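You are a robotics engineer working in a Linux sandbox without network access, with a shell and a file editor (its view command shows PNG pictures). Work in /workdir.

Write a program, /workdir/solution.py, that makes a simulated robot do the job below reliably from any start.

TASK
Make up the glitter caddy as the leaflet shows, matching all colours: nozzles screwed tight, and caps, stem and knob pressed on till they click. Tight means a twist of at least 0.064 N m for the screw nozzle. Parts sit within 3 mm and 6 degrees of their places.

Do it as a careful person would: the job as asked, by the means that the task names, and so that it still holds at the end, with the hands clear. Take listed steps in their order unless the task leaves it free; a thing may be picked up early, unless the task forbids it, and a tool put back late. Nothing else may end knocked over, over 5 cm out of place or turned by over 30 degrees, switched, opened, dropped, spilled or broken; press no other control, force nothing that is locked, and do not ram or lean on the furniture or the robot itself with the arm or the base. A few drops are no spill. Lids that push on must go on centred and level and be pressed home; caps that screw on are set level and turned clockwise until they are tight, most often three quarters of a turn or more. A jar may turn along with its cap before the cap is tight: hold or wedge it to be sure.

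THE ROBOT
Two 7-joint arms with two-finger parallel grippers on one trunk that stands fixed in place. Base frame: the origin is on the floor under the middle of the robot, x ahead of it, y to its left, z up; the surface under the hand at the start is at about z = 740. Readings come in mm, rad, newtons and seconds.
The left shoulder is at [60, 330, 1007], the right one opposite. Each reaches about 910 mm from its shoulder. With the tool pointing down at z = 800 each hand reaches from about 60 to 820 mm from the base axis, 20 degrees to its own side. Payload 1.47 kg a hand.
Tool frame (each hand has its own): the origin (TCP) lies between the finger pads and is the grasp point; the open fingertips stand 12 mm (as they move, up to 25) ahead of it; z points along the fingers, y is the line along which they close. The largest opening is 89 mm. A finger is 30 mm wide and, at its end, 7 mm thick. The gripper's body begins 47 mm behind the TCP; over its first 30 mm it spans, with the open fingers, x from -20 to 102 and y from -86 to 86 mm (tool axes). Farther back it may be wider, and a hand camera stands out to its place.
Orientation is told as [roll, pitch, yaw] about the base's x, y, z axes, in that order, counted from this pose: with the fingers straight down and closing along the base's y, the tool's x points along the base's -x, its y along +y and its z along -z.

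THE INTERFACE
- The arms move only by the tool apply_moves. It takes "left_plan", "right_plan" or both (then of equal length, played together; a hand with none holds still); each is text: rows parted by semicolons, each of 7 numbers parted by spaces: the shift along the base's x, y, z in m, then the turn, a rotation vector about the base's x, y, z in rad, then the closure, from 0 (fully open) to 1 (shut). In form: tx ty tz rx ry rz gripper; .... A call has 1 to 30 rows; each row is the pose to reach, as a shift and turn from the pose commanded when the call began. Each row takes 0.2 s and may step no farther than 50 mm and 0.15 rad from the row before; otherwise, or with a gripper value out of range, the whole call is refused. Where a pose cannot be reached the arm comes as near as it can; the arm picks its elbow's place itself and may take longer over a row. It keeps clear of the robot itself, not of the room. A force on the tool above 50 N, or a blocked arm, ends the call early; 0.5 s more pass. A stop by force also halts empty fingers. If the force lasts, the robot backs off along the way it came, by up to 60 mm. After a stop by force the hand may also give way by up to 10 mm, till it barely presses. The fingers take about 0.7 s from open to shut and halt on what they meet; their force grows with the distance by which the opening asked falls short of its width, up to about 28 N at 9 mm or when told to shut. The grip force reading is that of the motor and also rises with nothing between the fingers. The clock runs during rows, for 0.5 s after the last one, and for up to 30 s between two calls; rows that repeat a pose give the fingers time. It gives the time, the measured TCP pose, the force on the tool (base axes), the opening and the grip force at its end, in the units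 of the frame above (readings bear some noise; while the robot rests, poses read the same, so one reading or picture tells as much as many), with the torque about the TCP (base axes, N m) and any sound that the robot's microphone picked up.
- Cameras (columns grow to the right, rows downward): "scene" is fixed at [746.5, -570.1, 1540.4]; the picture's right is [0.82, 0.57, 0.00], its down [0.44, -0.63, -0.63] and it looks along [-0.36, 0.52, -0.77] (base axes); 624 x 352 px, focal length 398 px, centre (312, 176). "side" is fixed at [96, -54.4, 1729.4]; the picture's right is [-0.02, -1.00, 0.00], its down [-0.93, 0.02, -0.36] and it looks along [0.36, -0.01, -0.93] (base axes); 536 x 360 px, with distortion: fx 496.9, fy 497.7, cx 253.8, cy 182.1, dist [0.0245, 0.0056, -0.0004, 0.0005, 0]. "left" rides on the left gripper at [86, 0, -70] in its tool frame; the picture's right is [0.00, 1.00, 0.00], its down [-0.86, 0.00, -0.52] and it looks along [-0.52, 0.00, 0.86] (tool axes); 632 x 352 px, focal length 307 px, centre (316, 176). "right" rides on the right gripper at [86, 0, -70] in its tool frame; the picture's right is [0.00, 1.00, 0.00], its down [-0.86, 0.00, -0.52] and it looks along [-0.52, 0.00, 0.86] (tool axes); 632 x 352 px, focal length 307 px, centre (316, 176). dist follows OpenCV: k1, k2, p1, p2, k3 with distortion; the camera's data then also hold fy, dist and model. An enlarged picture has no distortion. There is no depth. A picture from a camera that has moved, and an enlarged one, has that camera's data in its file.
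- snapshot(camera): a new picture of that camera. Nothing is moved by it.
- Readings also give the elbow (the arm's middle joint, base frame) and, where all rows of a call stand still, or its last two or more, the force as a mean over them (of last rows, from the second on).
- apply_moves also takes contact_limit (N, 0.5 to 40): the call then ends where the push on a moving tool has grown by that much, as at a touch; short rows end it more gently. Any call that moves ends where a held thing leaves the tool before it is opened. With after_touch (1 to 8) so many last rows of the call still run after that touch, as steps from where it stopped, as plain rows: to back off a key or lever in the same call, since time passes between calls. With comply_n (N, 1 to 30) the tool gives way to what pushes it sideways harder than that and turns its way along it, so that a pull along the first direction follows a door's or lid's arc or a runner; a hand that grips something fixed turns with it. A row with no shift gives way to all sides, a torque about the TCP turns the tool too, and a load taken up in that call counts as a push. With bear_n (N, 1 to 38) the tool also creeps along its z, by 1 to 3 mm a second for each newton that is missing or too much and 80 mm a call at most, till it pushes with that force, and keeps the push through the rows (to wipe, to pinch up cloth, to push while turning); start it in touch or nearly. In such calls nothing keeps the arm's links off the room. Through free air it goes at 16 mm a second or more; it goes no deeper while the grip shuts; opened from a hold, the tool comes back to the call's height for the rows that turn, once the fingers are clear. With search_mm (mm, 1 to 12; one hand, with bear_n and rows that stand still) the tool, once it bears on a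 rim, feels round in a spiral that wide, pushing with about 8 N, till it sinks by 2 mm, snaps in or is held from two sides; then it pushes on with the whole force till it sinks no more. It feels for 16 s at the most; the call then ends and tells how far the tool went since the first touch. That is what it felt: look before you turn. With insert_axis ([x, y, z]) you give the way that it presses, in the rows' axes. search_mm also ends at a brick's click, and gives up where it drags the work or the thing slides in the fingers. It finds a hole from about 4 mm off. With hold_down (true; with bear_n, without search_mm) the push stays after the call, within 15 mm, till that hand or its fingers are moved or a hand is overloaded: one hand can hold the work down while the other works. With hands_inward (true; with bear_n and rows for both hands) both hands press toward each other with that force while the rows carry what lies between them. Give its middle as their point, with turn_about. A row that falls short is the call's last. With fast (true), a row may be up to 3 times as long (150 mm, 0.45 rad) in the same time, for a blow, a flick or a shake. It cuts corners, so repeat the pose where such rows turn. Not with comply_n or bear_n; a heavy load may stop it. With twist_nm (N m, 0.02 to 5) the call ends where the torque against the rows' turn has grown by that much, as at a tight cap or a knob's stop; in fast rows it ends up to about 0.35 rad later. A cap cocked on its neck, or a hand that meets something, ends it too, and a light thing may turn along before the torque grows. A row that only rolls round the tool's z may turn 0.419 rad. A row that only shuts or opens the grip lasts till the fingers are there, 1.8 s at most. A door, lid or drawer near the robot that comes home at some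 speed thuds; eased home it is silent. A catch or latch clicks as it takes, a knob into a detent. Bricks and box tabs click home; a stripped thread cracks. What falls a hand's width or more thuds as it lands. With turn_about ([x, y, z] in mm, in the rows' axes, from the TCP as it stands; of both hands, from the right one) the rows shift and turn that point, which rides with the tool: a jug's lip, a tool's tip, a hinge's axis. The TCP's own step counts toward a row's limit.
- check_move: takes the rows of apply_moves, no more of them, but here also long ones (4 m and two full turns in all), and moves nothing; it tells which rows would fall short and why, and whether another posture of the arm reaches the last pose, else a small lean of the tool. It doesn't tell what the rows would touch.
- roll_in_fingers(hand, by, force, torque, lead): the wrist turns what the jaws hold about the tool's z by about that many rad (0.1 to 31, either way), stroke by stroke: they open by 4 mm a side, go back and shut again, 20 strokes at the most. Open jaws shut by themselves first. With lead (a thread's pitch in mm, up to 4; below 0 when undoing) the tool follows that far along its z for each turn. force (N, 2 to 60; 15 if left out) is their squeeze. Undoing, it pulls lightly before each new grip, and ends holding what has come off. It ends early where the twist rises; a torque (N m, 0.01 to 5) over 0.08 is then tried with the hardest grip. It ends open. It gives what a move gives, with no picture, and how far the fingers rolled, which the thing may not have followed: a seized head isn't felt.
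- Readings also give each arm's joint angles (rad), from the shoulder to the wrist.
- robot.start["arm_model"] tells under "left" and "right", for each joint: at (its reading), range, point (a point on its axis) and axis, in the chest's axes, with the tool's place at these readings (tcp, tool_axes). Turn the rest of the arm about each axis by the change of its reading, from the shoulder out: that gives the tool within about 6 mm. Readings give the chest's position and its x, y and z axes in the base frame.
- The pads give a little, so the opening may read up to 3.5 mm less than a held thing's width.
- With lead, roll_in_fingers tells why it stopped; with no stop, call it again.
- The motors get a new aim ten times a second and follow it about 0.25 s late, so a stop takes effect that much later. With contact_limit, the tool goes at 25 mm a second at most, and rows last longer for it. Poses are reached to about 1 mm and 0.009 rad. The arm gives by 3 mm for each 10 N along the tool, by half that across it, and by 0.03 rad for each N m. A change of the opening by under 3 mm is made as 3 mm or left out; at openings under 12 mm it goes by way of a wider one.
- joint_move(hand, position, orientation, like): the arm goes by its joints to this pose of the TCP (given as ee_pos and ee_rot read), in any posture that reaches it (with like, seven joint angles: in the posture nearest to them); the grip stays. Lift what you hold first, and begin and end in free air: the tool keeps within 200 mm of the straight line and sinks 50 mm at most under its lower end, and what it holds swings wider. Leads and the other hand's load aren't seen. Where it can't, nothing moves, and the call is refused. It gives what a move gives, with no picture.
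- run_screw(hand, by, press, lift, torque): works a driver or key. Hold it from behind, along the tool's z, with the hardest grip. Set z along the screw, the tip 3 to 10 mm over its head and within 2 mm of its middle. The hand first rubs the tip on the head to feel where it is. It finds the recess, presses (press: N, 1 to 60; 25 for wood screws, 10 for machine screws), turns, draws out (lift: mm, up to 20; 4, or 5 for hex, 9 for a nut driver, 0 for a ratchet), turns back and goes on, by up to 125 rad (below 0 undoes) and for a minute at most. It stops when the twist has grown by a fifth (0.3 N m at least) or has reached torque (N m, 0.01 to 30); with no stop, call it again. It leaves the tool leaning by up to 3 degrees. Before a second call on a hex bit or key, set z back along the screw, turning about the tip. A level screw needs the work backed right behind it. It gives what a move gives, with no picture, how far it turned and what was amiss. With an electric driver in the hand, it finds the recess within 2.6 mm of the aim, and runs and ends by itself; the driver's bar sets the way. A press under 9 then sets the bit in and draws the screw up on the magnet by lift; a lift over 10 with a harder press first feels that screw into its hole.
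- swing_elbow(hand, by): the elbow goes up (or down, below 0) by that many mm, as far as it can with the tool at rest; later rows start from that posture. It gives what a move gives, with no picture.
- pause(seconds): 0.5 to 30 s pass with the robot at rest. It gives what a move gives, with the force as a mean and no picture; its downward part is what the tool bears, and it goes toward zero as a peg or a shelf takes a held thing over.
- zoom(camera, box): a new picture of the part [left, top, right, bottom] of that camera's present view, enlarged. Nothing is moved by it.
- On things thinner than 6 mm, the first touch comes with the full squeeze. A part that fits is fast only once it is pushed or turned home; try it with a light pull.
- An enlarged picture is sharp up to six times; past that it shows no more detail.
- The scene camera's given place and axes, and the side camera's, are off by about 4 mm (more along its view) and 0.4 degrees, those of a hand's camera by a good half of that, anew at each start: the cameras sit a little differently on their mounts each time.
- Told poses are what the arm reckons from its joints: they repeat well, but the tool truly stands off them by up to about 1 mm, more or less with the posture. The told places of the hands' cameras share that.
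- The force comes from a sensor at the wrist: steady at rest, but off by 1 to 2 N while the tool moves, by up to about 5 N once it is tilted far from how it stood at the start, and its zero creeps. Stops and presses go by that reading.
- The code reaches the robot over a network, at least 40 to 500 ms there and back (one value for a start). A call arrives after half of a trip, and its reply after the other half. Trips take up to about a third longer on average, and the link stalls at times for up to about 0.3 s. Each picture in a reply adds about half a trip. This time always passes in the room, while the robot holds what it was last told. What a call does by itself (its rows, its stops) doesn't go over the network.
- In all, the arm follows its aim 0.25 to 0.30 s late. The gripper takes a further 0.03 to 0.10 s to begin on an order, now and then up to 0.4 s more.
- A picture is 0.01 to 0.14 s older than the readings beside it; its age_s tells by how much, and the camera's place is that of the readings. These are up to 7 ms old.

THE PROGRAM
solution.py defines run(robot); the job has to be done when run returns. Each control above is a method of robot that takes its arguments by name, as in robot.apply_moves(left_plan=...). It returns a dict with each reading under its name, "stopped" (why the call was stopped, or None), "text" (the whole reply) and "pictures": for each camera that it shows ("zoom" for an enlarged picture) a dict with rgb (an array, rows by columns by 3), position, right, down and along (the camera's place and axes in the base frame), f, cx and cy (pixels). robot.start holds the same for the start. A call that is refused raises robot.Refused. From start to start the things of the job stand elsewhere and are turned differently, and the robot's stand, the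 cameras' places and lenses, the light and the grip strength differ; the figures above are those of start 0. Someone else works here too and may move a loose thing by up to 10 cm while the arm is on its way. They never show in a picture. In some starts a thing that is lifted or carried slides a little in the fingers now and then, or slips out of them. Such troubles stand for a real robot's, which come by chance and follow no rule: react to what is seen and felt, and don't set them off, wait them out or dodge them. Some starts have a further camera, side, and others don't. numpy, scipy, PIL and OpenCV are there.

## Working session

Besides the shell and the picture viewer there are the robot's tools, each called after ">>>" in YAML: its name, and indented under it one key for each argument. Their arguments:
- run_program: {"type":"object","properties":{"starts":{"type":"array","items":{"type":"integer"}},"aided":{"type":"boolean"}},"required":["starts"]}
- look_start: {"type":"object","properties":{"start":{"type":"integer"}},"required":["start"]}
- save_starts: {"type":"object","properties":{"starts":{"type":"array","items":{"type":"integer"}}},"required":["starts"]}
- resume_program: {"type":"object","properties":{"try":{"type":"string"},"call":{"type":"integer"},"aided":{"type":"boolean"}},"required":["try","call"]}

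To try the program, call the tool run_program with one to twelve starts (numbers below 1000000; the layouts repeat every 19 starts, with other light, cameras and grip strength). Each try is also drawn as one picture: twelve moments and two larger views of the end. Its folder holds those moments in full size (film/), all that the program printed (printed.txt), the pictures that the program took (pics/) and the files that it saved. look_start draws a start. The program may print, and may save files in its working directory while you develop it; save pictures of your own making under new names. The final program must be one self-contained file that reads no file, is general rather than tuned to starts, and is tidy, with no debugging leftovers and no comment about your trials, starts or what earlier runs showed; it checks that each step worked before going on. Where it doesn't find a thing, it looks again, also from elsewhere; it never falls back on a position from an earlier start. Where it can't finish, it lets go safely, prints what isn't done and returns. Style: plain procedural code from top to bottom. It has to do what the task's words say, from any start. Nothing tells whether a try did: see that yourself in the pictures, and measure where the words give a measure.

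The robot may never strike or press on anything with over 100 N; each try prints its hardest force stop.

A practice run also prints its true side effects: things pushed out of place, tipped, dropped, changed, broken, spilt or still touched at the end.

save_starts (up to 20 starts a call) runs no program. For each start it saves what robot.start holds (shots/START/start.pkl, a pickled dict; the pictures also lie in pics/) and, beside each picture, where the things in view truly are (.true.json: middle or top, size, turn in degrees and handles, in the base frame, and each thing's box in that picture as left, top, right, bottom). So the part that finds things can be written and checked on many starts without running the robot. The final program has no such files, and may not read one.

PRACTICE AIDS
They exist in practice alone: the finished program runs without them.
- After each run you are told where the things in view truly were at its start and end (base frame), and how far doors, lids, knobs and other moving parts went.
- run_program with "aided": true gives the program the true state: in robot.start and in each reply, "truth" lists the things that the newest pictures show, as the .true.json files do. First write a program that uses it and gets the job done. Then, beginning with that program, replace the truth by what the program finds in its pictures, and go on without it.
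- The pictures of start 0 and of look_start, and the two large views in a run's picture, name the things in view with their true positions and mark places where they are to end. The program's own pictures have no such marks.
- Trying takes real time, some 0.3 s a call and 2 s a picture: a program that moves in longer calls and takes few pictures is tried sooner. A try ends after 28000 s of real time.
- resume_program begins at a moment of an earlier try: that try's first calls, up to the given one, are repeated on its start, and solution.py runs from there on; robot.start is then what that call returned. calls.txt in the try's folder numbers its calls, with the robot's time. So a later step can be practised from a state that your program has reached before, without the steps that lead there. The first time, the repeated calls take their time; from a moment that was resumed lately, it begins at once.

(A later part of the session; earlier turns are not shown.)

```bash
cd /workdir; cat src/f_find.py src/g_fit.py
```

```text
# ---------------------------------------------------------------- making out the parts

def length_of(kind):
    return SHAPES[kind][-1, 0]


def middle_of(thing):
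    return thing['base'] + length_of(thing['kind']) / 2 * thing['axis']


def standing(thing):
    return thing['axis'][2] > .9


def ground(points):
    """The height of the mat, the table or the leaflet's face under some points."""
    foot, axes = W['board']
    face = foot[2] - (points - foot)[..., :2] @ axes[:2, 2] / axes[2, 2]
    face = np.where(np.abs((points - foot) @ axes[:, 0]) < BOARD_HALF, face - 4, 0)
    return np.where(on_mat(points), MAT_Z, np.clip(face, TABLE_Z, TABLE_Z + 35))


def direction(az, elevation):
    return heading(az) * np.cos(np.radians(elevation)) + UP * np.sin(np.radians(elevation))


def underside(kind, axis):
    """The line along a part's lowest side, counted from its middle."""
    shape = SHAPES[kind]
    outline = np.linspace(shape[:-1], shape[1:], 9).reshape(-1, 2)
    return (outline[:, :1] - shape[-1, 0] / 2) * axis + outline[:, 1:] * unit(axis * axis[2] - UP)


def resting(thing, middle, axis):
    """The same part, resting on the ground with this axis and with its middle above a point."""
    belly = underside(thing['kind'], axis)
    z = (ground(np.r_[middle[:2], 0] + belly) - belly[:, 2]).max()
    return dict(thing, base=np.r_[middle[:2], z] - length_of(thing['kind']) / 2 * axis, axis=axis)


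def under_pixel(view, thing, pixel, axis):
    """The same part, resting with its middle on a pixel's ray."""
    for _ in range(2):
        thing = resting(thing, at_height(view, pixel, middle_of(thing)[2]), axis)
    return thing


def postures(kind):
    """The axes with which a part may rest: standing, lying, tipped over onto its tip, or leaning."""
    return [UP] + [direction(az, elevation) for elevation in ELEVATIONS[kind] for az in range(0, 360, 15) if kind != 'knob']


def shrunk(view, factor):
    """A picture at a smaller scale."""
    rgb = cv2.resize(view['rgb'], None, fx=factor, fy=factor, interpolation=cv2.INTER_AREA)
    kept = {key: value for key, value in view.items() if key not in ('likeness', 'free')}
    return dict(kept, rgb=rgb, f=view['f'] * factor, centre=(view['centre'] + .5) * factor - .5)


def on_leaflet(view):
    """The pixels that show the leaflet's face or its stand."""
    foot, axes = W['board']
    rays, eye = ray(view, pixel_grid(view)) @ axes, (view['place'] - foot) @ axes
    face = eye + rays * eye[2] / np.maximum(-rays[..., 2:], 1e-3)
    below = (at_height(view, pixel_grid(view), TABLE_Z) - foot) @ axes
    return np.any([(np.abs(at[..., 0]) < BOARD_HALF + 22) & (at[..., 1] > -3) & (at[..., 1] < BOARD_LENGTH)
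                   for at in (face, below)], axis=0)


def caddy_pieces():
    """Convex bodies that hold the caddy and all that is in it."""
    rounds = [(W['caddy'][:2], DISC_R, FLOOR_Z)] + [(cup(colour)[:2], CUP_R, RIM_Z) for colour in CUPS]
    pieces = [np.vstack([circle(np.r_[xy, z], radius + 2) for z in (MAT_Z, top + 1)]) for xy, radius, top in rounds]
    for thing in W['fitted'].values():
        pieces += pieces_of(thing['kind'], thing['base'], thing['axis'], 3)
    return pieces


def free_pixels(view):
    """1 where a loose part may show in a picture, else 0."""
    if 'free' not in view:
        on_table = at_height(view, pixel_grid(view), TABLE_Z)[..., 0] > W['mat'][0] - MAT_HALF[0] - FRONT_GAP
        hidden = paint(view, caddy_pieces() + finger_pieces(view) + view['load']) > 0
        view['free'] = np.float32(on_table & ~hidden & ~on_leaflet(view))
    return view['free']


def closed(view, image, width):
    """A map with its gaps of up to some mm filled in."""
    size = 2 * int(width / 2 * view['f'] / (view['place'][2] - MAT_Z)) + 1
    return cv2.morphologyEx(image, cv2.MORPH_CLOSE, cv2.getStructuringElement(cv2.MORPH_ELLIPSE, (size, size)))


def evidence(view, thing):
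    """How much each pixel speaks for a part, up to 1: one layer for each of its zones."""
    maps, colour = likeness(view), thing['colour']
    key = colour, thing['kind'] == 'bottle'
    if key not in maps:
        own = np.maximum(maps[colour], .45 * maps['any'] - .15)
        if colour in ('red', 'pink'):
            own = np.max([own, .7 * maps['red'], .7 * maps['pink']], axis=0)
        if colour == 'white':
            own = np.maximum(own, -.35) - np.max([np.maximum(maps[other], 0) for other in HUES], axis=0)
        layers = [own]
        if thing['kind'] == 'bottle':            # glitter is speckled with white, and a label looks like wood
            own = closed(view, own, 1 if colour == 'white' else 5)
            body = own if colour == 'white' else np.maximum(own, .65 * maps['white'] + .15)
            layers = [np.maximum(own, body - .3), np.maximum(body, 0), np.minimum(body, 0), 1.3 * closed(view, maps['white'], 10)]
        maps[key] = np.dstack(layers)
    return maps[key] * free_pixels(view)[..., None]


def zones(view, thing, window):
    """Where a part shows in a window: a bottle as shoulder, body and neck, any other as a whole."""
    pieces = pieces_of(thing['kind'], thing['base'], thing['axis'])
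    whole = paint(view, pieces, window)
    if thing['kind'] != 'bottle':
        return whole[..., None]
    upper, neck = paint(view, [pieces[0][64:], pieces[1]], window), paint(view, pieces[1:], window)
    return np.dstack([upper - neck, whole - upper, (whole - upper) * (.25 if standing(thing) else 1), neck])


def window_of(view, point, reach):
    """The pixels within some mm of a point."""
    half = reach * view['f'] / max((point - view['place']) @ view['axes'][:, 2], 50)
    middle = np.clip(project(view, point), -3000, 3000)
    return tuple(np.r_[middle - half, middle + half].astype(int))


def cut(image, window):
    """A window of a picture, with zeros beyond its edges."""
    left, top, right, bottom = window
    part = cv2.warpAffine(image, np.float32([[1, 0, -left], [0, 1, -top]]), (right - left, bottom - top))
    return part.reshape(part.shape[:2] + image.shape[2:])


def silhouette(view, thing, window, grown=0.):
    return paint(view, pieces_of(thing['kind'], thing['base'], thing['axis'], grown), window)


def support(views, thing):
    """The area (mm2) that speaks for a part in some pictures, and its share of the area in sight."""
    total = np.zeros(3)
    for view in views:
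        window = window_of(view, middle_of(thing), length_of(thing['kind']) / 2 + 22)
        free = cut(free_pixels(view), window)
        if free.any():
            body, seen = zones(view, thing, window), cut(evidence(view, thing), window)
            around = silhouette(view, thing, window, 6) - silhouette(view, thing, window, 3)
            area = ((middle_of(thing) - view['place']) @ view['axes'][:, 2] / view['f']) ** 2
            whole = silhouette(view, thing, window)
            total += [((body * seen).sum() - (around * np.maximum(seen[..., 0], 0)).sum()) * area,
                      (whole * free).sum() * area, (whole * free).sum() / max(whole.sum(), 1)]
    return total[0] / max(total[2], 1), total[0] / max(total[1], 50)


def guesses(view, thing):
    """Poses of a part that fit the patches of its colour in a picture: standing and not, for each patch."""
    seen = evidence(view, thing)
    patches = cv2.morphologyEx(np.uint8(seen[..., 0] > .65), cv2.MORPH_CLOSE, np.ones((5, 5)))
    _, _, stats, centres = cv2.connectedComponentsWithStats(patches)
    found = []
    for pixel, area in zip(centres[1:], stats[1:, 4]):
        spot = at_height(view, pixel, MAT_Z + 10)
        if area * (norm(spot - view['place']) / view['f']) ** 2 < 60 or not on_mat(spot, 190):
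            continue
        reach, tries = length_of(thing['kind']) / 2 + 15, []
        small, large = window_of(view, spot, reach), window_of(view, spot, reach + 24)
        around = cut(seen, large)
        for axis in postures(thing['kind']):
            guess = under_pixel(view, dict(thing, base=spot, axis=axis), pixel, axis)
            _, score, _, at = cv2.minMaxLoc(cv2.matchTemplate(around, zones(view, guess, small), cv2.TM_CCORR))
            tries.append((score, guess, pixel + at + large[:2] - small[:2]))
        for _, guess, at in tries[:1] + sorted(tries[1:], key=lambda item: item[0])[-1:]:
            found.append(under_pixel(view, guess, at, guess['axis']))
    return found


def make_out(views, wanted):
    """The parts in some pictures. The best supported guess goes first and takes its pixels from the rest."""
    queue = [(np.inf, guess) for thing in wanted for view in views for guess in guesses(view, thing)]
    found = []
    while queue:
        queue.sort(key=lambda item: item[0])
        guess = queue.pop()[1]
        area, share = support(views, guess)
        if area < 70 or share < .25:
            continue
        area /= 1 + sum(name_of(t) == name_of(guess) and norm(middle_of(t) - middle_of(guess)) < 20 for t in W['doubts'])
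        if queue and area * share < queue[-1][0]:
            queue.append((area * share, guess))
            continue
        found.append(dict(guess, share=share))
        queue = [item for item in queue if name_of(item[1]) != name_of(guess) and not clash(item[1], guess)]
        for view in views:
            view['free'] = free_pixels(view) * (silhouette(view, guess, None, 2) == 0)
    return found


def name_of(thing):
    return f"{thing['colour']} {thing['kind']}"


def clash(one, other):
    return gap(*(balls_of(t['kind'], t['base'], t['axis']) for t in (one, other))) < -7


def find_block(views):
    """The middle of the top of the wooden block on the mat, or None."""
    plane = np.r_[W['mat'][:2], BLOCK_Z] + square(MAT_HALF[1], 2)
    total, count = np.zeros((2, *plane.shape[:2]))
    for view in views:
        pixels = project(view, plane)
        total += sample(likeness(view)['wood'] * free_pixels(view), pixels)
        count += sample(free_pixels(view), pixels)
    wood = np.where(on_mat(plane, -8), total / np.maximum(count, 1), -.3)
    score = cv2.blur(wood, (25, 25)) - cv2.blur(wood, (35, 35))
    best = np.unravel_index(score.argmax(), score.shape)
    return plane[best] if score[best] > .35 else None


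def upright_stem():
    return dict(kind='stem', colour='wood', base=W['block'] - HOLE_DEPTH * UP, axis=UP)
# ---------------------------------------------------------------- fitting a part's pose

def at_scale(view, point, pixels_per_mm):
    return shrunk(view, min(pixels_per_mm * norm(point - view['place']) / view['f'], 1))


def agreement(views, thing):
    """The area (mm2) that speaks for a part, summed over some pictures."""
    total = 0.
    for view in views:
        window = window_of(view, middle_of(thing), length_of(thing['kind']) / 2 + 12)
        area = (norm(middle_of(thing) - view['place']) / view['f']) ** 2
        total += (zones(view, thing, window) * cut(evidence(view, thing), window)).sum() * area
    return total


def climb(score, start, steps, halvings=3):
    """The best values near a start, found one at a time in ever smaller steps, and their score."""
    best, top = np.array(start, float), score(start)
    for scale in .5 ** np.arange(halvings + 1):
        for _ in range(12):
            tried = [(score(best + step), best + step) for step in scale * np.vstack([steps, -steps])]
            value, values = max(tried, key=lambda item: item[0])
            if value <= top:
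                break
            top, best = value, values
    return best, top


def by_colour(views, thing):
    """The resting pose near a guess that best covers the part's colour."""
    def posed(x):
        return resting(thing, x, UP if standing(thing) else direction(x[2], x[3]))

    def score(x):
        return agreement(views, posed(x))

    swivel = 170 / length_of(thing['kind'])
    steps = np.diag([1.6, 1.6, swivel, swivel])[:2 if standing(thing) else 4]
    fits = [climb(score, [*middle_of(thing)[:2], bearing(thing['axis']), elevation], steps)
            for elevation in ELEVATIONS[thing['kind']][:1 if standing(thing) else 2]]
    return posed(max(fits, key=lambda fit: fit[1])[0])


def slide_onto_edges(views, edges_of, reach):
    """The sideways shift that lays a model's edges on those in some pictures, and how sharp these are.

    For a picture, edges_of gives points, the way the edges run there, and each point's share of the shift.
    """
    models = [(view, *edges_of(view), covered(view, [])) for view in views]
    shifts = square(reach, .5).reshape(-1, 3)
    scores = sum(sharpness(view, points + shifts[:, None] * shares, tangents, hidden)
                 for view, points, tangents, shares, hidden in models) / len(views)
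    shift = shifts[scores.argmax()]
    for _ in range(2):
        found = [(view, points, shares, edges_near(view, points + shift * shares, tangents,
                                                   .9 * view['f'] / norm(points[0] - view['place']), hidden))
                 for view, points, tangents, shares, hidden in models]
        shift[:2] = least_squares(lambda x: np.concatenate([misfit(view, points + [*x, 0] * shares, edges)
                                                            for view, points, shares, edges in found]),
                                  shift[:2], loss='cauchy').x
    return shift, scores.max()


def top_rings(thing):
    """Points on the rings round a standing part's top, and the way that the rings run."""
    rings = [circle(thing['base'] + height * UP, radius) for height, radius in TOP_RINGS[thing['kind']]]
    return np.vstack(rings), np.tile(np.cross(UP, circle(STILL, 1)), (len(rings), 1))


def by_rings(views, thing):
    """A standing part, shifted so that the rings round its top lie on edges in some pictures."""
    shift, _ = slide_onto_edges(views, lambda view: (*top_rings(thing), np.ones((1, 1))), 4)
    return dict(thing, base=thing['base'] + shift)


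def block_by_edges(views, block):
    """The middle of the block's top, from the edges round it."""
    fits = []
    for yaw in range(-45, 45, 3):
        sides = np.repeat([yaw, yaw + 90, yaw + 180, yaw + 270], 12)
        along = np.array([heading(az + 90) for az in sides])
        points = block + BLOCK_HALF * (np.cross(along, UP) + np.tile(np.linspace(-.85, .85, 12), 4)[:, None] * along)
        fits.append(slide_onto_edges(views, lambda view: (points, along, np.ones((1, 1))), 5))
    return block + max(fits, key=lambda fit: fit[1])[0]


def stem_in_block(views):
    """The stem as it leans in the wide hole of its block, or None if it is not there."""
    blocks = [block for block in (find_block([view]) for view in views) if block is not None and norm(block - W['block']) < 20]
    if not blocks:
        return None
    W['block'] = block_by_edges(views, np.mean(blocks, axis=0))
    stem, rise = upright_stem(), length_of('stem') - HOLE_DEPTH

    def edges_of(view):
        points, tangents = top_rings(stem)
        shaft, flank = stem['base'] + np.linspace(22, 105, 24)[:, None] * UP, unit(np.cross(UP, W['block'] - view['place']))
        points = np.vstack([points] + [shaft + side * WIDTH['stem'] / 2 * flank for side in (-1, 1)])
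        return points, np.vstack([tangents, np.tile(UP, (48, 1))]), (points - stem['base'])[:, 2:] / length_of('stem')

    shift, sharp = slide_onto_edges(views, edges_of, 22)
    mouth = W['block'] + unit(shift) * (HOLE_PLAY if norm(shift) > 6 else 0)
    axis = unit(W['block'] + shift + rise * UP - mouth)
    return dict(stem, base=mouth - HOLE_DEPTH * axis, axis=axis) if sharp > .035 else None


def mistaken(views, thing):
    """Whether what fills a part's outline is of another colour, or is a cap instead of a nozzle."""
    outlines = [silhouette(view, thing, None) * free_pixels(view) for view in views]
    areas = {colour: sum((outline * (likeness(view)[colour] > 0)).sum() for view, outline in zip(views, outlines))
             for colour in HUES}
    own = areas.get(thing['colour'], .15 * sum(outline.sum() for outline in outlines))
    if any(areas.get(colour, 0) > own for kind, colour in PARTS if (kind, colour) not in W['fitted']):
        return True
    if thing['kind'] != 'nozzle':
        return False
    cap = by_colour(views, resting(dict(thing, kind='cap'), middle_of(thing), thing['axis']))
    return support(views, thing)[1] < .77 * support(views, cap)[1]


def refit(views, thing):
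    """A part's pose in some close pictures, or None if it is not about where it was."""
    centre = middle_of(thing)
    coarse, fine = ([at_scale(view, centre, scale) for view in views] for scale in (1.5, 3))
    near = [guess for view in coarse for guess in guesses(view, thing) if norm(middle_of(guess) - centre) < 25]
    best = {}
    for guess in sorted([thing] + near, key=lambda guess: agreement(coarse, guess)):
        best[standing(guess)] = guess
    found = max((by_colour(fine, guess) for guess in best.values()), key=lambda guess: agreement(fine, guess))
    if support(fine[-1:], found)[1] < .1 or support(fine, found)[1] < .18 or mistaken(fine, found):
        return None
    return by_rings(views, found) if standing(found) and found['kind'] in TOP_RINGS else found
```

```bash
cd /workdir; cat src/h_look.py src/i_plan.py
```

```text
# ---------------------------------------------------------------- looking

ALL_ROUND = np.arange(0, 360, 30)


def look(point, distance, zoom, hands=HANDS, azimuths=ALL_ROUND, tilts=(31, 15, 0, -15), dislike=None):
    """A picture of a point, from the best place that a hand can get to."""
    options = viewpoints(point, distance, azimuths, tilts, dislike)
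    for _ in range(3):
        best = cheapest(options, hands)
        if not best:
            break
        _, hand, p, R = best
        try:
            travel(hand, p, R, settle=2)
            return picture_of(hand, point, zoom)
        except Trouble as trouble:
            print(f'could not get to a viewpoint: {trouble}')
            options = [option for option in options if option[1] is not p]
    raise Trouble('there is no place to look from')


def view_from_above(point):
    """A picture from high above a point, in a list; an empty list if no hand gets there."""
    for distance, azimuths in ((430, (0, 180)), (360, (0, 180)), (360, ALL_ROUND)):
        try:
            return [look(point, distance, distance / 215, HANDS, azimuths, (31, 20, 10, 0, -10))]
        except Trouble:
            continue
    return []


def in_sight(view, spots):
    return sample(cv2.erode(free_pixels(view), np.ones((15, 15)), borderValue=0), project(view, spots)) > .5


def overview(shift):
    """Pictures that cover the mat and the table round it: nine in rows, and more for what these leave out."""
    views = []
    for row, y in enumerate((270, 0, -270)):
        for x in (-165, 0, 165)[::(-1) ** row]:
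            views += view_from_above(W['mat'] + shift + [x, y, 0])
    spots = W['mat'] + square(440, 20).reshape(-1, 3)
    spots = spots[(np.abs(spots[:, 0] - W['mat'][0] - 20) < MAT_HALF[0] + 50) & (board_gap(spots) > 30)
                  & (np.linalg.norm(spots[:, :2] - W['caddy'][:2], axis=1) > DISC_R + 18)]
    for _ in range(4):
        spots = spots[~np.any([in_sight(view, spots) for view in views], axis=0)]
        near = np.linalg.norm(spots[:, None] - spots, axis=2) < 80
        if near.sum(1).max(initial=0) < 2:
            break
        gap_spots = near[near.sum(1).argmax()]
        views += view_from_above(spots[gap_spots].mean(0))
        if gap_spots.all():
            break
        spots = spots[~gap_spots]
    return views


def find_caddy(hand):
    """Find the caddy afresh, from high above."""
    for y in (0, 120, -120):
        caddy, score = rough_caddy(look(W['mat'] + [30, y, 0], 430, 1.6, [hand]))
        if score > .4:
            return put_caddy(caddy)
    raise Trouble('the caddy is not to be found')


def calibrate(hand):
    """Find how a camera sits on its hand, from pictures of the caddy from all sides."""
    for _ in range(3):
        find_caddy(hand)
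        centre, views = np.r_[W['caddy'][:2], RIM_Z], []
        for az, distance in ((-120, 240), (-60, 380), (0, 240), (60, 380), (120, 240)):
            try:
                view = look(centre, distance, distance / 150, [hand], outward(hand, centre) + az + np.array([0, -15, 15]))
                views.append((view, *fit_caddy(view)))
            except Trouble:
                continue
        if len(views) >= 4:
            mount, caddy, slack = solve_mount(views)
            if np.abs(slack).max() < 1.3:
                W['mount'][hand] = mount
                return put_caddy(caddy)
    raise Trouble(f'the {hand} camera cannot be calibrated')


def get_bearings():
    """Find the mat, the leaflet and the caddy, free the arms and calibrate their cameras."""
    pictures = W['robot'].start['pictures']
    views = [camera(pictures[name]) for name in ('left', 'right', 'scene')]
    W['mat'] = find_mat(views)[0]
    W['wall'], W['board'] = W['mat'][1] - WALL_GAP, find_board(views)
    here = pose('right')[0]
    by_joints('right', here, frame(0), posture('right', here, frame(0)))
    for hand in HANDS[::-1]:
        calibrate(hand)


def check_caddy(hand):
    """Measure where the caddy stands now, as one hand sees it."""
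    for attempt in range(4):
        centre = np.r_[W['caddy'][:2], RIM_Z]
        azimuths = outward(hand, centre) + (80, -80)[attempt % 2] + np.array([-30, 0, 30]) if attempt else ALL_ROUND
        try:
            return put_caddy(fit_caddy(look(centre, 240, 1.6, [hand], azimuths))[0])
        except Trouble:
            find_caddy(hand)
    raise Trouble('the caddy cannot be made out')


def survey():
    """Find all loose parts afresh, each time from other places. What is not seen this time is kept in mind."""
    count, known = W['surveys'], W['things']
    W['surveys'] += 1
    if count:
        check_caddy(HANDS[W['parked']['left']])
    views = overview(np.array([(0, 0, 0), (20, 60, 0), (-20, -60, 0), (50, 0, 0)])[count % 4])
    if not count:
        W['mat'], W['board'] = find_mat(views)[0], find_board(views)
    block, W['things'] = find_block(views), []
    if block is not None:
        W['block'] = block
    if W['block'] is not None and ('stem', 'wood') not in W['fitted']:
        W['things'].append(upright_stem())
    for kinds in (('bottle', 'knob'), ('nozzle',), ('cap',)):
        W['things'] += make_out(views, [dict(kind=kind, colour=colour) for kind, colour in PARTS
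                                        if kind in kinds and (kind, colour) not in W['fitted']])
    W['things'] += [old for old in known if not any(name_of(new) == name_of(old) or clash(new, old) for new in W['things'])]


def forget(thing):
    W['things'] = [other for other in W['things'] if name_of(other) != name_of(thing)]


def remember(thing):
    forget(thing)
    W['things'].append(thing)


def close_up(view, thing):
    """A picture in which the other parts are left out of account."""
    others = [other for other in W['things'] if other is not thing and norm(other['base'] - thing['base']) < 150]
    return dict(view, load=[piece for t in others for piece in pieces_of(t['kind'], t['base'], t['axis'], 1)])


def inspect(thing):
    """A part's pose from two close pictures, as a rule from its side and from above; None if it is not there."""
    in_block = thing['kind'] == 'stem' and standing(thing)
    point, balls = middle_of(thing) + 25 * UP * in_block, obstacles([thing])
    slanted, steep = (0, -15, 15), (31, 15, 0, -15)
    apart, atmost = (32, 56) if in_block else (22, 180)

    def hidden(sight):
        return 2 * (gap(np.c_[point - np.arange(20, 200, 15)[:, None] * sight, np.full(12, 10)], balls) < 0)

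    first = look(point, 200, ZOOM[thing['kind']], tilts=slanted,
                 dislike=lambda sight: hidden(sight) + abs(sight[:2] @ thing['axis'][:2]))
    second = look(point, 200, ZOOM[thing['kind']], tilts=slanted if in_block else steep,
                  dislike=lambda sight: hidden(sight) if apart < angle_between(sight, first['axes'][:, 2]) < atmost else np.inf)
    views = [close_up(view, thing) for view in (first, second)]
    return stem_in_block(views) if in_block else refit(views, thing)


def locate(kind, colour):
    """A loose part's pose as it is now. If it is not where it was, the whole table is searched."""
    for attempt in range(5):
        if attempt:
            survey()
        for thing in [t for t in W['things'] if (t['kind'], t['colour']) == (kind, colour)]:
            found = inspect(thing)
            if found:
                remember(found)
                return found
            W['doubts'].append(thing)
            forget(thing)
    raise Lost(f'the {colour} {kind} is not to be found')
# ---------------------------------------------------------------- planning grips

def headroom(p, R, width):
    """How high the hand is above the ground, open for a part or shut on it."""
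    corners = np.vstack([hand_corners(p, R, width + spare) for spare in (0, SPARE)])
    return (corners[:, 2] - np.where(on_mat(corners, 2), MAT_Z, ground(corners))).min()


def tightness(p, R, width, balls):
    """The cost of having little room for the open hand."""
    room = clearance(p, R, width + SPARE, balls)
    return max(12 - room, 0) ** 2 / 50 if room > 1 else np.inf


def in_hand(thing, p, R):
    """A part in the tool frame, once the fingers have centred it and turned it square to them."""
    kind, axis = thing['kind'], R.T @ thing['axis']
    endwise = abs(axis[1]) > .7
    along = length_of(kind) / 2 if endwise else HOLD_LYING[kind]
    pivot = R.T @ (thing['base'] + along * thing['axis'] - p) * [1, 0, 1]
    axis = unit(axis * ([0, 1, 0] if endwise else [1, 0, 1]))
    return dict(thing, base=pivot - along * axis, axis=axis, stood=standing(thing),
                width=length_of(kind) - 1.5 if endwise else WIDTH[kind])


def bite(held):
    """How many mm of a held part's barrel lie between the pads."""
    shape = SHAPES[held['kind']]
    heights = np.arange(.5, shape[-1, 0])
    points = held['base'] + heights[np.interp(heights, *shape.T) == shape[:, 1].max(), None] * held['axis']
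    return ((np.abs(points[:, 0]) < 13.5) & (points[:, 2] < fingertip(held['width']) - 3.2)).sum()


def grip_at(thing, R, shift):
    """The TCP for a grip with these tool axes, as deep as the ground allows; shifted along the fingers' width."""
    kind, width = thing['kind'], in_hand(thing, STILL, R)['width']
    back = unit(UP - R[:, 1] * R[2, 1])
    if standing(thing):
        point = thing['base'] + HOLD_STANDING[kind] * thing['axis']
    else:
        along = HOLD_LYING[kind] if width == WIDTH[kind] else length_of(kind) / 2
        point = thing['base'] + along * thing['axis'] - back * WIDTH[kind] / 2
    p = point - R @ [-15 * np.clip(az_tilt(R)[1] / 50, -1, 1), 0, fingertip(width)] + shift * np.cross(R[:, 1], back)
    return p + back * max(1.5 - headroom(p, R, width), 0) / back[2]


def laid(held, spot, az):
    """The tool pose that lays a held part flat on a spot or stands it there, the part's pose, and how far it drops."""
    x, _, z = held['axis']
    R = frame(az, np.degrees(np.arctan2(x, -z) if held['stood'] else np.arctan2(z * np.sign(x), abs(x))))
    part = resting(held, spot, UP if held['stood'] else R @ held['axis'])
    p = part['base'] - R @ held['base']
    drop = max(.5 - headroom(p, R, held['width']), 0)
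    return p + drop * UP, R, part, drop


def levelled(thing):
    """A part that stands or lies flat on even ground, with its pose made exact; else None."""
    if standing(thing) and thing['kind'] == 'stem':
        return thing
    if standing(thing):
        return thing if np.ptp(ground(circle(thing['base'], SHAPES[thing['kind']][0, 1] + 2))) == 0 else None
    outline = balls_of(thing['kind'], thing['base'], thing['axis'])[:, None, :3] + circle(STILL, 7, UP, 8)
    if abs(thing['axis'][2]) < .18 and np.ptp(ground(outline)) == 0:
        return resting(thing, middle_of(thing), heading(bearing(thing['axis'])))


def approaches(thing, to_fit):
    """Tool axes and shifts to grip a part with, each with its cost.

    To set a lying part upright afterwards, the hand must lean far over toward its top.
    """
    along, long = bearing(thing['axis']), length_of(thing['kind']) > 50
    if standing(thing):
        return [(abs(tilt) / 30 + 30 * abs(heading(az + 90) @ thing['axis']), frame(az, tilt), 0)
                for az in range(0, 360, 15) for tilt in (0, 15, -15, 30, -28)]
    if to_fit:
        return [(rank / 3, frame(along + 180, tilt), 0) for rank, tilt in enumerate(SLANTS[thing['kind']])]
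    yaws = [(0, 0, 0), (.5, 0, 20), (.5, 0, -20)] if long else [(0, 0, 0), (.6, 22, 0), (.6, -22, 0)]
    if not long:
        yaws += [(1.2 + 3 * abs(thing['axis'][2]) + abs(shift) / 10, 90, shift) for shift in (0, 6, -6)]
    return [(cost + abs(tilt) / 50 + abs(roll) / 25,
             turn(heading(along + yaw) * np.radians(roll)) @ frame(along + yaw + flip, tilt), shift)
            for cost, yaw, shift in yaws for flip in (0, 180) for tilt in (0, 12, -12, 24, -24, 36)
            for roll in (0, 12, -12, 24, -24)]


def grips(thing, to_fit):
    """Ways to grip a part, as (cost, p, R). After mishaps, chance has a say in the costs."""
    balls, found = obstacles([thing]), []
    for cost, R, shift in approaches(thing, to_fit):
        p = grip_at(thing, R, shift)
        held = in_hand(thing, p, R)
        if bite(held) >= 4:
            cost += max(8 - bite(held), 0) / 4 + tightness(p, R, held['width'], balls)
            cost += 0 if to_fit else laid(held, W['mat'], 0)[3] / 3
            found.append((cost + W['chance'].uniform(0, .7) * W['mishaps'], p, R))
    return found


def placings(held, base):
    """Ways to bring a held part upright to a place in the caddy, as (cost, p, R)."""
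    tilt = np.degrees(np.arctan2(held['axis'][0], -held['axis'][2]))
    balls = obstacles([t for t in W['fitted'].values() if norm((t['base'] - base)[:2]) < 20])
    poses = [(base - R @ held['base'], R) for R in (frame(az, tilt) for az in range(0, 360, 10))]
    return [(tightness(p, R, held['width'], balls), p, R) for p, R in poses]


def strain_over(hand, point):
    return strain(hand, point, frame(outward(hand, point)))


def fitters(thing):
    """The hands that reach a part's place in the caddy about as well as any."""
    top = seat(thing['kind'], thing['colour']) + UP * (length_of(thing['kind']) + 20)
    strains = [strain_over(hand, top) for hand in HANDS]
    return [hand for hand, value in zip(HANDS, strains) if value <= min(strains) + 1]


def staging(hand):
    """Where to put down what a hand holds so that it can be gripped well: the tool's pose and the part's."""
    held, here, balls = W['held'][hand], pose(hand)[0], obstacles()
    spots = (W['mat'] + square(300, 25)).reshape(-1, 3)
    spots = spots[on_mat(spots, -25 - length_of(held['kind']) / 2)]
    costs = (np.linalg.norm(spots - here, axis=1) + np.linalg.norm(spots[:, :2] - W['caddy'][:2], axis=1) / 2) / 300
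    best, hands = (np.inf,), fitters(held)
    for cost, spot in zip(np.sort(costs), spots[np.argsort(costs)]):
        if cost > best[0] or gap(np.r_[spot + 10 * UP, length_of(held['kind']) / 2][None], balls) < 25:
            continue
        for az in ALL_ROUND:
            p, R, part, _ = laid(held, spot, az)
            total = cost + tightness(p, R, held['width'], balls)
            if total < best[0]:
                total += strain(hand, p, R)
            if total < best[0] and held['stood']:
                total += min(5, *(strain_over(other, spot + 50 * UP) for other in hands))
            elif total < best[0]:
                total += (cheapest(grips(part, True), hands) or [5])[0]
            if total < best[0]:
                best = (total, p, R, part)
    if best[0] == np.inf:
        raise Trouble('there is no room to put a part down')
    return best[1:]
```

```bash
cd /workdir; cat src/j_hand.py src/k_join.py src/l_run.py
```

```text
# ---------------------------------------------------------------- picking up and putting down

def height(hand):
    return pose(hand)[0][2]


def feel_down(hand, z, step, limit=3.):
    """Go down to a height; whether something was met on the way."""
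    return bool(nudge(hand, UP * (z - height(hand)), step, contact_limit=limit))


def holds(hand, width):
    return -2 < reading(hand, 'width') - width < 3.8


def let_go(hand, rise=40.):
    set_fingers(hand, reading(hand, 'width') + SPARE)
    W['held'][hand] = None
    nudge(hand, rise * UP, 15)


def still_there(view, thing):
    """Whether a picture shows a part just where it is thought to be."""
    if thing['kind'] == 'stem' and standing(thing):
        return True
    view = at_scale(close_up(view, thing), middle_of(thing), 2)
    seen = evidence(view, thing)[..., 0] > 0

    def overlap(xy):
        return (silhouette(view, dict(thing, base=thing['base'] + [*xy, 0]), None) * seen).sum()

    in_sight = (silhouette(view, thing, None) * free_pixels(view)).sum()
    return overlap([0, 0]) >= max(.12 * in_sight, .7 * climb(overlap, [0, 0], 2 * np.eye(2), 0)[1])


def pick_up(hand, thing, p, R):
    width, balls = in_hand(thing, p, R)['width'], balls_of(thing['kind'], thing['base'], thing['axis'])
    hover = p + UP * max((balls[:, 2] + balls[:, 3]).max() + 8 - hand_corners(p, R, width)[:, 2].min(), 25)
    travel(hand, hover, R, width + SPARE, 2)
    seen_again = any(name_of(t) == name_of(thing) and norm(t['base'] - thing['base']) < 2 for t in W['unseen'])
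    if not seen_again and not still_there(picture_of(hand, middle_of(thing), .7 * ZOOM[thing['kind']]), thing):
        W['unseen'].append(thing)
        raise Trouble(f'the {name_of(thing)} has moved')
    home_in(hand, hover, R)
    if feel_down(hand, p[2], 3) and height(hand) > p[2] + 3:
        feel_down(hand, p[2], 1.5, 4)
    if height(hand) > p[2] + 3:
        W['shunned'] += [(either, p, R) for either in HANDS]
        raise Trouble(f'something is in the way of the {name_of(thing)}')
    set_fingers(hand, 0)
    if not holds(hand, width):
        let_go(hand)
        W['doubts'].append(thing)
        raise Trouble(f'the fingers missed the {name_of(thing)}')
    W['held'][hand] = in_hand(thing, *pose(hand))
    forget(thing)
    if nudge(hand, 25 * UP, 9) or not holds(hand, width):
        remember(thing)
        raise Trouble(f'the {name_of(thing)} did not come along')


def put_down(hand):
    p, R, part = staging(hand)
    travel(hand, p + 18 * UP, R, settle=1)
    feel_down(hand, p[2] + .5, 2, 2)
    let_go(hand)
    remember({key: part[key] for key in ('kind', 'colour', 'base', 'axis')})


def fetch(kind, colour):
    """Pick a part up so that it can be set upright, laying it down again first if need be. Gives the hand."""
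    for tries in range(4):
        thing = locate(kind, colour)
        level = levelled(thing)
        if level:
            remember(level)
            thing = level
        plan = level and cheapest(grips(thing, True), fitters(thing))
        if plan and (plan[0] < 2.5 + tries + W['mishaps'] or standing(thing)):
            check_caddy(plan[1])
            pick_up(plan[1], thing, *plan[2:])
            return plan[1]
        plan = cheapest(grips(thing, False))
        if not plan:
            raise Trouble(f'the {colour} {kind} cannot be reached')
        pick_up(plan[1], thing, *plan[2:])
        put_down(plan[1])
    raise Trouble(f'the {colour} {kind} will not lie well')
# ---------------------------------------------------------------- putting together

def spiral(step, rings):
    """Points of a hexagonal grid round nought, the nearest first."""
    points = [step * (i * heading(0) + j * heading(60)) for i in range(-rings, rings + 1) for j in range(-rings, rings + 1)
              if abs(i + j) <= rings]
    return sorted(points, key=lambda point: (round(norm(point), 1), bearing(point)))


def set_on(hand):
    """Lower the held part onto its place; where it lands on a rim, lift it and try next to that."""
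    held = W['held'][hand]
    kind, colour = held['kind'], held['colour']
    base = seat(kind, colour) + PROUD[kind] * UP
    plan = cheapest(placings(held, base), [hand])
    if not plan:
        raise Trouble(f'there is no room to fit the {name_of(held)}')
    p, R = plan[2:]
    travel(hand, p + UP * (ENTRY[kind] + 16), R, settle=2)
    for offset in spiral(*SEARCH[kind]):
        home_in(hand, p + offset + UP * (ENTRY[kind] + 7), R)
        met = feel_down(hand, p[2] - 9, 1.5)
        if met and height(hand) > p[2] + 3:
            met = feel_down(hand, p[2] - 9, 1, 4)
        if not holds(hand, held['width']) or not met:
            raise Trouble(f'the {name_of(held)} met nothing at its place')
        if height(hand) < p[2] + max(ENTRY[kind] / 2, 5) or kind == 'nozzle':    # a nozzle would lift its bottle
            W['fitted'][kind, colour], W['held'][hand] = dict(kind=kind, colour=colour, base=base, axis=UP), None
            return
        nudge(hand, UP * (p[2] + ENTRY[kind] + 8 - height(hand)))
    raise Trouble(f'the {name_of(held)} does not go on')


def downward(hand):
    """The way to push straight down: under load the arm gives outward."""
    return -UP - .35 * heading(outward(hand, pose(hand)[0]))


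def push_home(hand):
    """Push down, harder and harder, till a click is heard; then ease off. Whether it clicked."""
    way, clicks, gone = downward(hand), W['clicks'], 0
    while W['clicks'] == clicks and gone < 32 and reading(hand, 'contact_force')[2] < 45.5:
        step = 2.5 if reading(hand, 'contact_force')[2] < 36 else 1
        gone += step
        if nudge(hand, way * step):
            return W['clicks'] > clicks
    nudge(hand, -way * gone)
    return W['clicks'] > clicks


def touching(kind, colour):
    """Where the TCP is when the shut fingers touch the top of a part that is at home."""
    return seat(kind, colour) + UP * (length_of(kind) + fingertip(0))


def feel_top(hand, kind, colour, R):
    """How far a part stands above its place, felt with the shut fingers."""
    follow(hand, [(touching(kind, colour) + UP * (PROUD[kind] + 12), R)], 0, 0)
    if not feel_down(hand, touching(kind, colour)[2] - 5, 1.5):
        del W['fitted'][kind, colour]
        raise Trouble(f'the {colour} {kind} is not on its place')
    return height(hand) - touching(kind, colour)[2]


def press_on(kind, colour):
    """Press on a part's top with the shut fingers till it clicks."""
    p, balls = touching(kind, colour), obstacles([t for t in W['fitted'].values() if t['colour'] == colour or colour not in CUPS])
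    plan = cheapest([(max(8 - clearance(p, frame(az), 0, balls), 0), p, frame(az)) for az in ALL_ROUND])
    if not plan:
        raise Trouble(f'the {colour} {kind} cannot be pressed')
    _, hand, _, R = plan
    check_caddy(hand)
    travel(hand, touching(kind, colour) + 30 * UP, R, 0)
    feel_top(hand, kind, colour, R)
    clicked = push_home(hand)
    nudge(hand, 30 * UP)
    if not clicked:
        raise Trouble(f'the {colour} {kind} did not click')


def roll_rows(angle, shift, opening):
    """Rows that roll the upright tool clockwise."""
    count = int(abs(angle) / .41) + 1
    return [(shift, -UP * angle * k / count, opening) for k in range(1, count + 1)]


def stroke(hand, p, R):
    """Turn the gripped nozzle as far as the wrist goes, pushing lightly; then go back and grip anew. Gives the turn."""
    push, drift, angle, wide = 6 * downward(hand), p - pose(hand)[0], STROKE, WIDTH['nozzle'] + 10
    ease, back = -push - PITCH * angle * UP, drift - push
    if play(hand, [(push, STILL, 0)] + roll_rows(angle, push, 0), twist_nm=.1):
        angle = np.radians((az_tilt(R)[0] - az_tilt(pose(hand)[1])[0] + 30) % 360 - 30)
        ease, back = STILL, p - pose(hand)[0]
    play(hand, [(ease, STILL, 0), (ease, STILL, wide), (back, STILL, wide)] + roll_rows(-angle, back, wide) + [(back, UP * angle, 0)])
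    return angle


def lean(hand, shift, push=BEAR, angle=0.):
    """Tip the gripped bottle about its foot, and turn it clockwise by some rad."""
    w, count = np.cross(UP, shift) / 87 - angle * UP, int(norm(shift) / 6 + angle / .1) + 2
    play(hand, [(shift * k, w * k, 0) for k in np.minimum(np.arange(1, count + 2) / count, 1)], bear_n=push)
    return shift


def tighten(hand, inward, force):
    """Wedge the bottle in its cup by leaning it, and turn the nozzle in small steps. Gives the twist reached."""
    def twist():
        return -reading(hand, 'ft_torque') @ pose(hand)[1][:, 2]

    def missing():
        return (reading(hand, 'contact_force') - idle_force + force * inward) * [1, 1, 0]

    idle_force, idle_twist, twists = reading(hand, 'contact_force'), twist(), [0]
    set_fingers(hand, 0)
    play(hand, [(STILL, STILL, 0)] * 3, bear_n=BEAR)
    leant = lean(hand, 10 * inward - 1.5 * heading(outward(hand, pose(hand)[0])))
    for count, angle in enumerate([.12] * 3 + [.08] * 8):
        for _ in range(2 if count else 7):
            if norm(missing()) > (4 if count else 2.2) and norm(leant) < 22:
                leant = leant + lean(hand, unit(missing()) * min(.4 * norm(missing()), 2.5))
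        play(hand, [(STILL, pose(hand)[1][:, 2] * angle * k, 0) for k in (.3, .7, 1)], bear_n=BEAR)
        twists = sorted(twists + [twist() - idle_twist])
        if twists[-1] > 2.4 * TIGHT or twists[-2] > 1.6 * TIGHT:
            break
    lean(hand, -leant, 3, .25)
    set_fingers(hand, WIDTH['nozzle'] + SPARE)
    return twists[-1]


def screw_tight(colour):
    """Run a nozzle down its thread. The bottle turns along before it is tight, so the last turn is made with it wedged."""
    plan = cheapest([(0, seat('nozzle', colour) + GRIP_UP, frame(outward(hand, cup(colour)))) for hand in HANDS])
    if not plan:
        raise Trouble(f'the {colour} nozzle cannot be reached')
    hand, nozzle, wide = plan[1], W['fitted']['nozzle', colour], WIDTH['nozzle'] + SPARE
    check_caddy(hand)
    p, R = seat('nozzle', colour) + GRIP_UP, frame(outward(hand, cup(colour)) + 142)

    def come_down():
        follow(hand, [(p + 45 * UP, R)], 1, wide)
        if feel_down(hand, p[2], 3):
            raise Trouble(f'something is in the way of the {colour} nozzle')
        home_in(hand, p, R)

    travel(hand, p + 50 * UP, R, wide)
    for attempt in range(4):
        come_down()
        set_fingers(hand, 0)
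        to_turn = (nozzle['base'][2] - SEAT_Z['nozzle']) / PITCH + 3
        for _ in range(int(to_turn / STROKE) + 3):
            if to_turn > 0 and holds(hand, WIDTH['nozzle']):
                to_turn -= stroke(hand, p, R)
        set_fingers(hand, wide)
        nudge(hand, 45 * UP, 15)
        proud = feel_top(hand, 'nozzle', colour, R)
        nozzle['base'][2] = SEAT_Z['nozzle'] + max(proud, 0)
        if proud > 7:
            raise Trouble(f'the {colour} nozzle sits askew')
        if proud < 4:
            come_down()
            twist = tighten(hand, unit((np.r_[W['caddy'][:2], 0] - p) * [1, 1, 0]), 7.5 + attempt / 2)
            nudge(hand, 45 * UP, 15)
            if twist > TIGHT + .012 * (3 - attempt):
                return
    raise Trouble(f'the {colour} nozzle does not get tight')
# ---------------------------------------------------------------- the job

def free_hands():
    """After a mishap: rise, and put down whatever is still held."""
    for hand in HANDS:
        held = W['held'][hand]
        if not W['parked'][hand]:
            if held and reading(hand, 'width') < WIDTH[held['kind']] / 2:
                W['held'][hand] = held = None
            if not held and W['opening'][hand] < 1 and reading(hand, 'width') > 3:
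                set_fingers(hand, reading(hand, 'width') + SPARE)
            nudge(hand, UP * np.clip(TRAVEL_Z + 50 - height(hand), 0, 35), 12)
            if held:
                put_down(hand)


def fit(kind, colour):
    """One step of the leaflet, taken up again from where it stands after any mishap."""
    W['shunned'] = []
    for attempt in range(8):
        try:
            W['mishaps'] = attempt
            if attempt:
                free_hands()
            if (kind, colour) not in W['fitted']:
                hand = fetch(kind, colour)
                W['clicks'] = 0
                set_on(hand)
                if kind in ('stem', 'knob') and not W['clicks']:
                    push_home(hand)
                let_go(hand, 55)
            if kind == 'nozzle':
                screw_tight(colour)
            elif kind != 'bottle' and not W['clicks']:
                press_on(kind, colour)
            W['fitted'][kind, colour]['base'] = seat(kind, colour)
            return
        except Trouble as trouble:
            print(f'{trouble}; trying again')
    raise Lost(f'the {colour} {kind} could not be fitted')


def run(robot):
    begin(robot)
    to_do = list(PARTS)
    try:
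        get_bearings()
        survey()
        while to_do:
            fit(*to_do[0])
            to_do.pop(0)
    except (Trouble, Lost) as trouble:
        print(f'giving up: {trouble}')
    for _ in range(4):
        try:
            free_hands()
            for hand in HANDS:
                park(hand)
            break
        except Trouble as trouble:
            print(f'the hands are not clear yet: {trouble}')
    print('not done: ' + ', '.join(f'{colour} {kind}' for kind, colour in to_do) if to_do else 'the caddy is made up')
```

```bash
cd /workdir/dev; cat lib.py; echo ------; cat t37.py; echo ------; cat t38.py; echo -----; cat t36.py; echo ----; cat t29.py; echo ----; cat inhand.py; ls ../runs | tail -30
```

```text
import glob,sys,pickle,json,numpy as np
sys.path.insert(0,'/workdir'); from mont import mont
np.set_printoptions(precision=2,suppress=True,linewidth=220)
for f in sorted(glob.glob('/workdir/src/*.py')): exec(compile(open(f).read(),f,'exec'))
def start_of(s): return pickle.load(open(f'/workdir/shots/{s}/start.pkl','rb'))
def truth_of(s):
    out={}
    for f in glob.glob(f'/workdir/shots/{s}/pics/*.true.json'):
        for t in json.load(open(f))['things']: out[(t['name'],tuple(t['centre']))]=t
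    return list(out.values())
class Fake:
    Refused=RuntimeError
    def __init__(s,st): s.start=st
def data(s):
    f=sorted(glob.glob(f'/workdir/runs/*_start{s}/log.pkl'))[-1]; D=pickle.load(open(f,'rb')); begin(Fake(D['start'])); W['mat']=D['mat']; W['wall']=D['mat'][1]-681; W['board']=D['board']; [v.setdefault('load',[]) for v in D['log']]; return D
SETS=[19,20,21,22,23,24,25,26,27,28,29,31,33,34,35,36,37]
KIND={'glitter bottle':'bottle','screw nozzle':'nozzle','nozzle cap':'cap'}
def prepared(s):
    D=data(s); M=pickle.load(open('/workdir/dev/mounts.pkl','rb'))
    for h in HANDS:
        V=[v for v in D['log'] if v['name']=='cal' and v['hand']==h]
        if len(V)>1: hues(V[1])
    for h in HANDS:
        V=[v for v in D['log'] if v['name']=='cal' and v['hand']==h]
        if (s,h) not in M and len(V)>0:
            V=V+[v for v in D['log'][4:5] if v['hand']==h]; M[s,h]=solve_mount([(v,*fit_caddy(v)) for v in V])[0]
    D['log']=[corrected(v,M.get((s,v['hand']),np.zeros(7))) for v in D['log']]
    W['caddy']=fit_caddy([v for v in D['log'] if v['name']=='cal'][0])[0]
    return D
def outline(im,v,t,col=(0,255,0),k=1):
    vv=dict(v,f=v['f']*k,centre=(v['centre']+.5)*k-.5,rgb=im)
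    m=(silhouette(vv,t,None)>.5).astype(np.uint8); c,_=cv2.findContours(m,cv2.RETR_EXTERNAL,cv2.CHAIN_APPROX_NONE); cv2.drawContours(im,c,-1,col,1)
    u=project(vv,middle_of(t))
    if abs(u).max()<3000: cv2.putText(im,t['colour'][:2]+t['kind'][0].upper(),(int(u[0]+12*k),int(u[1]-12*k)),0,.45,(255,0,0),1)
CSETS=[38,39,40,44,45,49,51,53,55,56]
def close(s):
    D=pickle.load(open(sorted(glob.glob(f'/workdir/runs/*_start{s}/close.pkl'))[-1],'rb')); begin(Fake(D['start'])); W.update(D['W']); return D
def true_of(v,t,d=14):
    nm={'bottle':'glitter bottle','nozzle':'screw nozzle','cap':'nozzle cap'}.get(t['kind'],t['kind'])
    c=[x for x in v['truth'] if nm in x['name'] and norm(middle_of(t)-x['centre'])<d]
    return c[0] if c else None
def run_views(d):
    d=glob.glob(f'/workdir/runs/{d}')[0]
    V=pickle.load(open(d+'/views.pkl','rb'))
    F=sorted(glob.glob(d+'/pics/*_zoom.png'),key=lambda f:int(f.split('/')[-1].split('_')[0]))
    for v,f in zip(V,F): v['dir']=d; v['file']=f
    if len(V)!=len(F): print('views',len(V),'files',len(F))
    return V
def with_rgb(v):
    return dict(v,rgb=cv2.imread(v['file'])[...,::-1].copy())
def restore(v):
    f=sorted(glob.glob(v['dir']+'/W_*.pkl'))
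    f=[g for g in f if int(g.split('W_')[-1][:4])<=v['call']][-1:] or f[:1]
    W.clear(); W.update(pickle.load(open(f[0],'rb'))); W.update(pickle.loads(v['state']))

def show(ims,cols,name='m',scale=1,labels=None):
    mont([i[...,::-1] for i in ims],cols,f'/tmp/{name}.png',scale,labels or ['']*len(ims))
def fake_now(v):
    p,R=v['tool']; e=Rotation.from_matrix(R*[-1,1,-1]).as_euler('xyz'); h=v['hand']; o=HANDS[h=='left']
    W['now']={h+'_ee_pos':p,h+'_ee_rot':e,o+'_ee_pos':berth(o),o+'_ee_rot':[0,0,0],h+'_width':v['opening']}
    W['held']={h:v['held'],o:None}; W['parked']={h:False,o:True}; W['opening']={h:0 if v['held'] else v['opening'],o:30}
------
from lib import *
import re,time
out=[]
for s in map(int,sys.argv[1:]):
    V=run_views(f'031_start{s}'); L=open(V[0]['dir']+'/trace.txt').read().split('\n')
    I=[v for v in V if v['ctx'][-1]=='inspect']; k=0
    while k+1<len(I):
        a,b=I[k],I[k+1]
        if norm(a['point']-b['point'])>0: k+=1; continue
        k+=2; restore(a); thing=min(W['things'],key=lambda t:norm(middle_of(t)-a['point']))
        if thing['kind']=='stem' or norm(middle_of(thing)-a['point'])>1: continue
        views=[close_up(with_rgb(v),thing) for v in (a,b)]
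        found=refit(views,thing)
        if found is None: print(s,b['call'],name_of(thing),'none'); continue
        fine=[at_scale(v,middle_of(thing),3) for v in views]
        sil=[silhouette(v,found,None)*free_pixels(v) for v in fine]; tot=sum(m.sum() for m in sil)
        cols={c:sum((m*(likeness(v)[c]>0)).sum() for m,v in zip(sil,fine))/tot for c in list(HUES)+['white']}
        tr=[t['name'] for t in b['truth'] if norm(middle_of(found)-t['centre'])<14]
        alt={}
        for kind in ('nozzle','cap'):
            if kind!=found['kind'] and found['kind'] in ('nozzle','cap'):
                o=by_colour(fine,resting(dict(found,kind=kind),middle_of(found),found['axis'])); alt=(agreement(fine,o),*support(fine,o))
        out.append((s,b['call'],name_of(thing),agreement(fine,found),support(fine,found),cols,alt,tr))
        print(s,b['call'],name_of(thing),'ag %.0f area %.0f share %.2f'%(agreement(fine,found),*support(fine,found)),' '.join('%s%.2f'%(c[:2],x) for c,x in cols.items() if x>.03),'| alt ag %.0f area %.0f share %.2f'%alt if alt else '',tr,flush=True)
------
from lib import *
import time
ims=[];lab=[]
for s in sys.argv[1:]:
    V=run_views(f'031_start{s}'); L=open(V[0]['dir']+'/trace.txt').read().split('\n')
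    c=[int(l.split('#')[1].split()[0]) for l in L if l.endswith('fit stem wood')]
    if not c: continue
    I=[v for v in V if v['call']>c[0] and v['ctx'][-1]=='inspect' and v['point'][2]>830]
    for a,b in list(zip(I[::2],I[1::2]))[:(1 if s!="65" else 9):(1 if s!="65" else 2)]:
        restore(a); thing=[t for t in W['things'] if t['kind']=='stem'][0]; old=W['block'].copy()
        views=[close_up(with_rgb(v),thing) for v in (a,b)]; t0=time.process_time()
        f=stem_in_block(views); dt=time.process_time()-t0
        if f is None: print(s,'none'); continue
        blk=W['block'].copy()
        print(s,b['call'],'block',blk,blk-old,'lean %.1f to %.0f sharp %.3f'%(angle_between(f['axis'],UP),bearing(f['axis']),f['sharp']),'%.1fs'%dt,'single',[block_by_edges([v],blk)[:2]-blk[:2] for v in views])
        for v in views:
            im=v['rgb'].copy(); outline(im,v,f)
            for ring in [circle(f['base']+h*f['axis'],r,f['axis']) for h,r in TOP_RINGS['stem']]+[blk+BLOCK_HALF*np.array([[1,1,0],[1,-1,0],[-1,-1,0],[-1,1,0]])]:
                cv2.polylines(im,[(project(v,ring)*8).astype(np.int32)],True,(255,255,0),1,cv2.LINE_AA,3)
            ims.append(im[:290,190:442]); lab.append(s)
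show(ims,8,scale=.95,labels=lab)
-----
from lib import *
ims=[];lab=[]
for s in range(64,76):
    V=run_views(f'031_start{s}'); U=[v for v in V if v['ctx'][-1]=='survey']
    groups=[[U[0]]]
    for a,b in zip(U,U[1:]):
        if V.index(b) if 0 else b['call']-a['call']>6 or len(groups[-1])==9: groups.append([])
        groups[-1].append(b)
    for g in groups[:2]:
        nxt=[v for v in V if v['call']>g[-1]['call']]
        restore(nxt[0] if nxt else g[-1]); fit_=W['fitted']
        G=W['mat']+square(500,5); cnt=0
        for v in g:
            v=with_rgb(v); cnt=cnt+sample(cv2.erode(free_pixels(v),np.ones((15,15)),borderValue=0),project(v,G))
        im=np.uint8(np.clip(cnt,0,3)[...,None]*[60,60,60]+(cnt>.5)[...,None]*70); im[on_mat(G,2)&~on_mat(G,-3)]=(255,0,0)
        for t in W['things']:
            ij=((middle_of(t)-W['mat'])[:2]+500)/5; cv2.circle(im,(int(ij[1]),int(ij[0])),2,(0,160,0),-1)
        ims.append(im[40:160][::-1,::-1]); lab.append('%d #%d n%d'%(s,g[0]['call'],len(g)))
show(ims,5,scale=1.8,labels=lab)
----
from lib import *
# args: run call,call ... ; draws all known things
ims=[];lab=[]
for a in sys.argv[1:]:
    r,cs=a.split(':'); V=run_views('*'+r if r.startswith('_') else r if '_' in r else '031_start'+r)
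    for c in cs.split(','):
        v=[v for v in V if v['call']<=int(c)][-1]; restore(v); v=with_rgb(v); im=v['rgb'].copy()
        for t in W['things']: outline(im,v,t)
        ims.append(im); lab.append('%s #%d %s'%(r,v['call'],v['ctx'][-1]))
show(ims,3,scale=.7,labels=lab)
----
_travel = travel
def travel(hand, p, R, opening=None, settle=0):
    if W['held'][hand] and _T['ctx'][-1:] == ['set_on']: _peek(hand)
    _travel(hand, p, R, opening, settle)
    if W['held'][hand] and _T['ctx'][-1:] == ['set_on']: _peek(hand)
def _peek(hand):
    p, R = pose(hand); h = W['held'][hand]; P = p + R @ middle_of(h)
    picture_of(hand, P, dict(bottle=1.5, stem=1.2).get(h['kind'], 3)); note('  held', P, _near(P))
024_start45
024_start47
024_start49
024_start51
024_start53
024_start55
024_start56
025_start60
025_start61
025_start62
025_start63
026_start0
027_start0
028_start0
029_start0
030_start0
031_start64
031_start65
031_start66
031_start67
031_start68
031_start69
031_start70
031_start71
031_start72
031_start73
031_start74
031_start75
032_start68
033_start68
```

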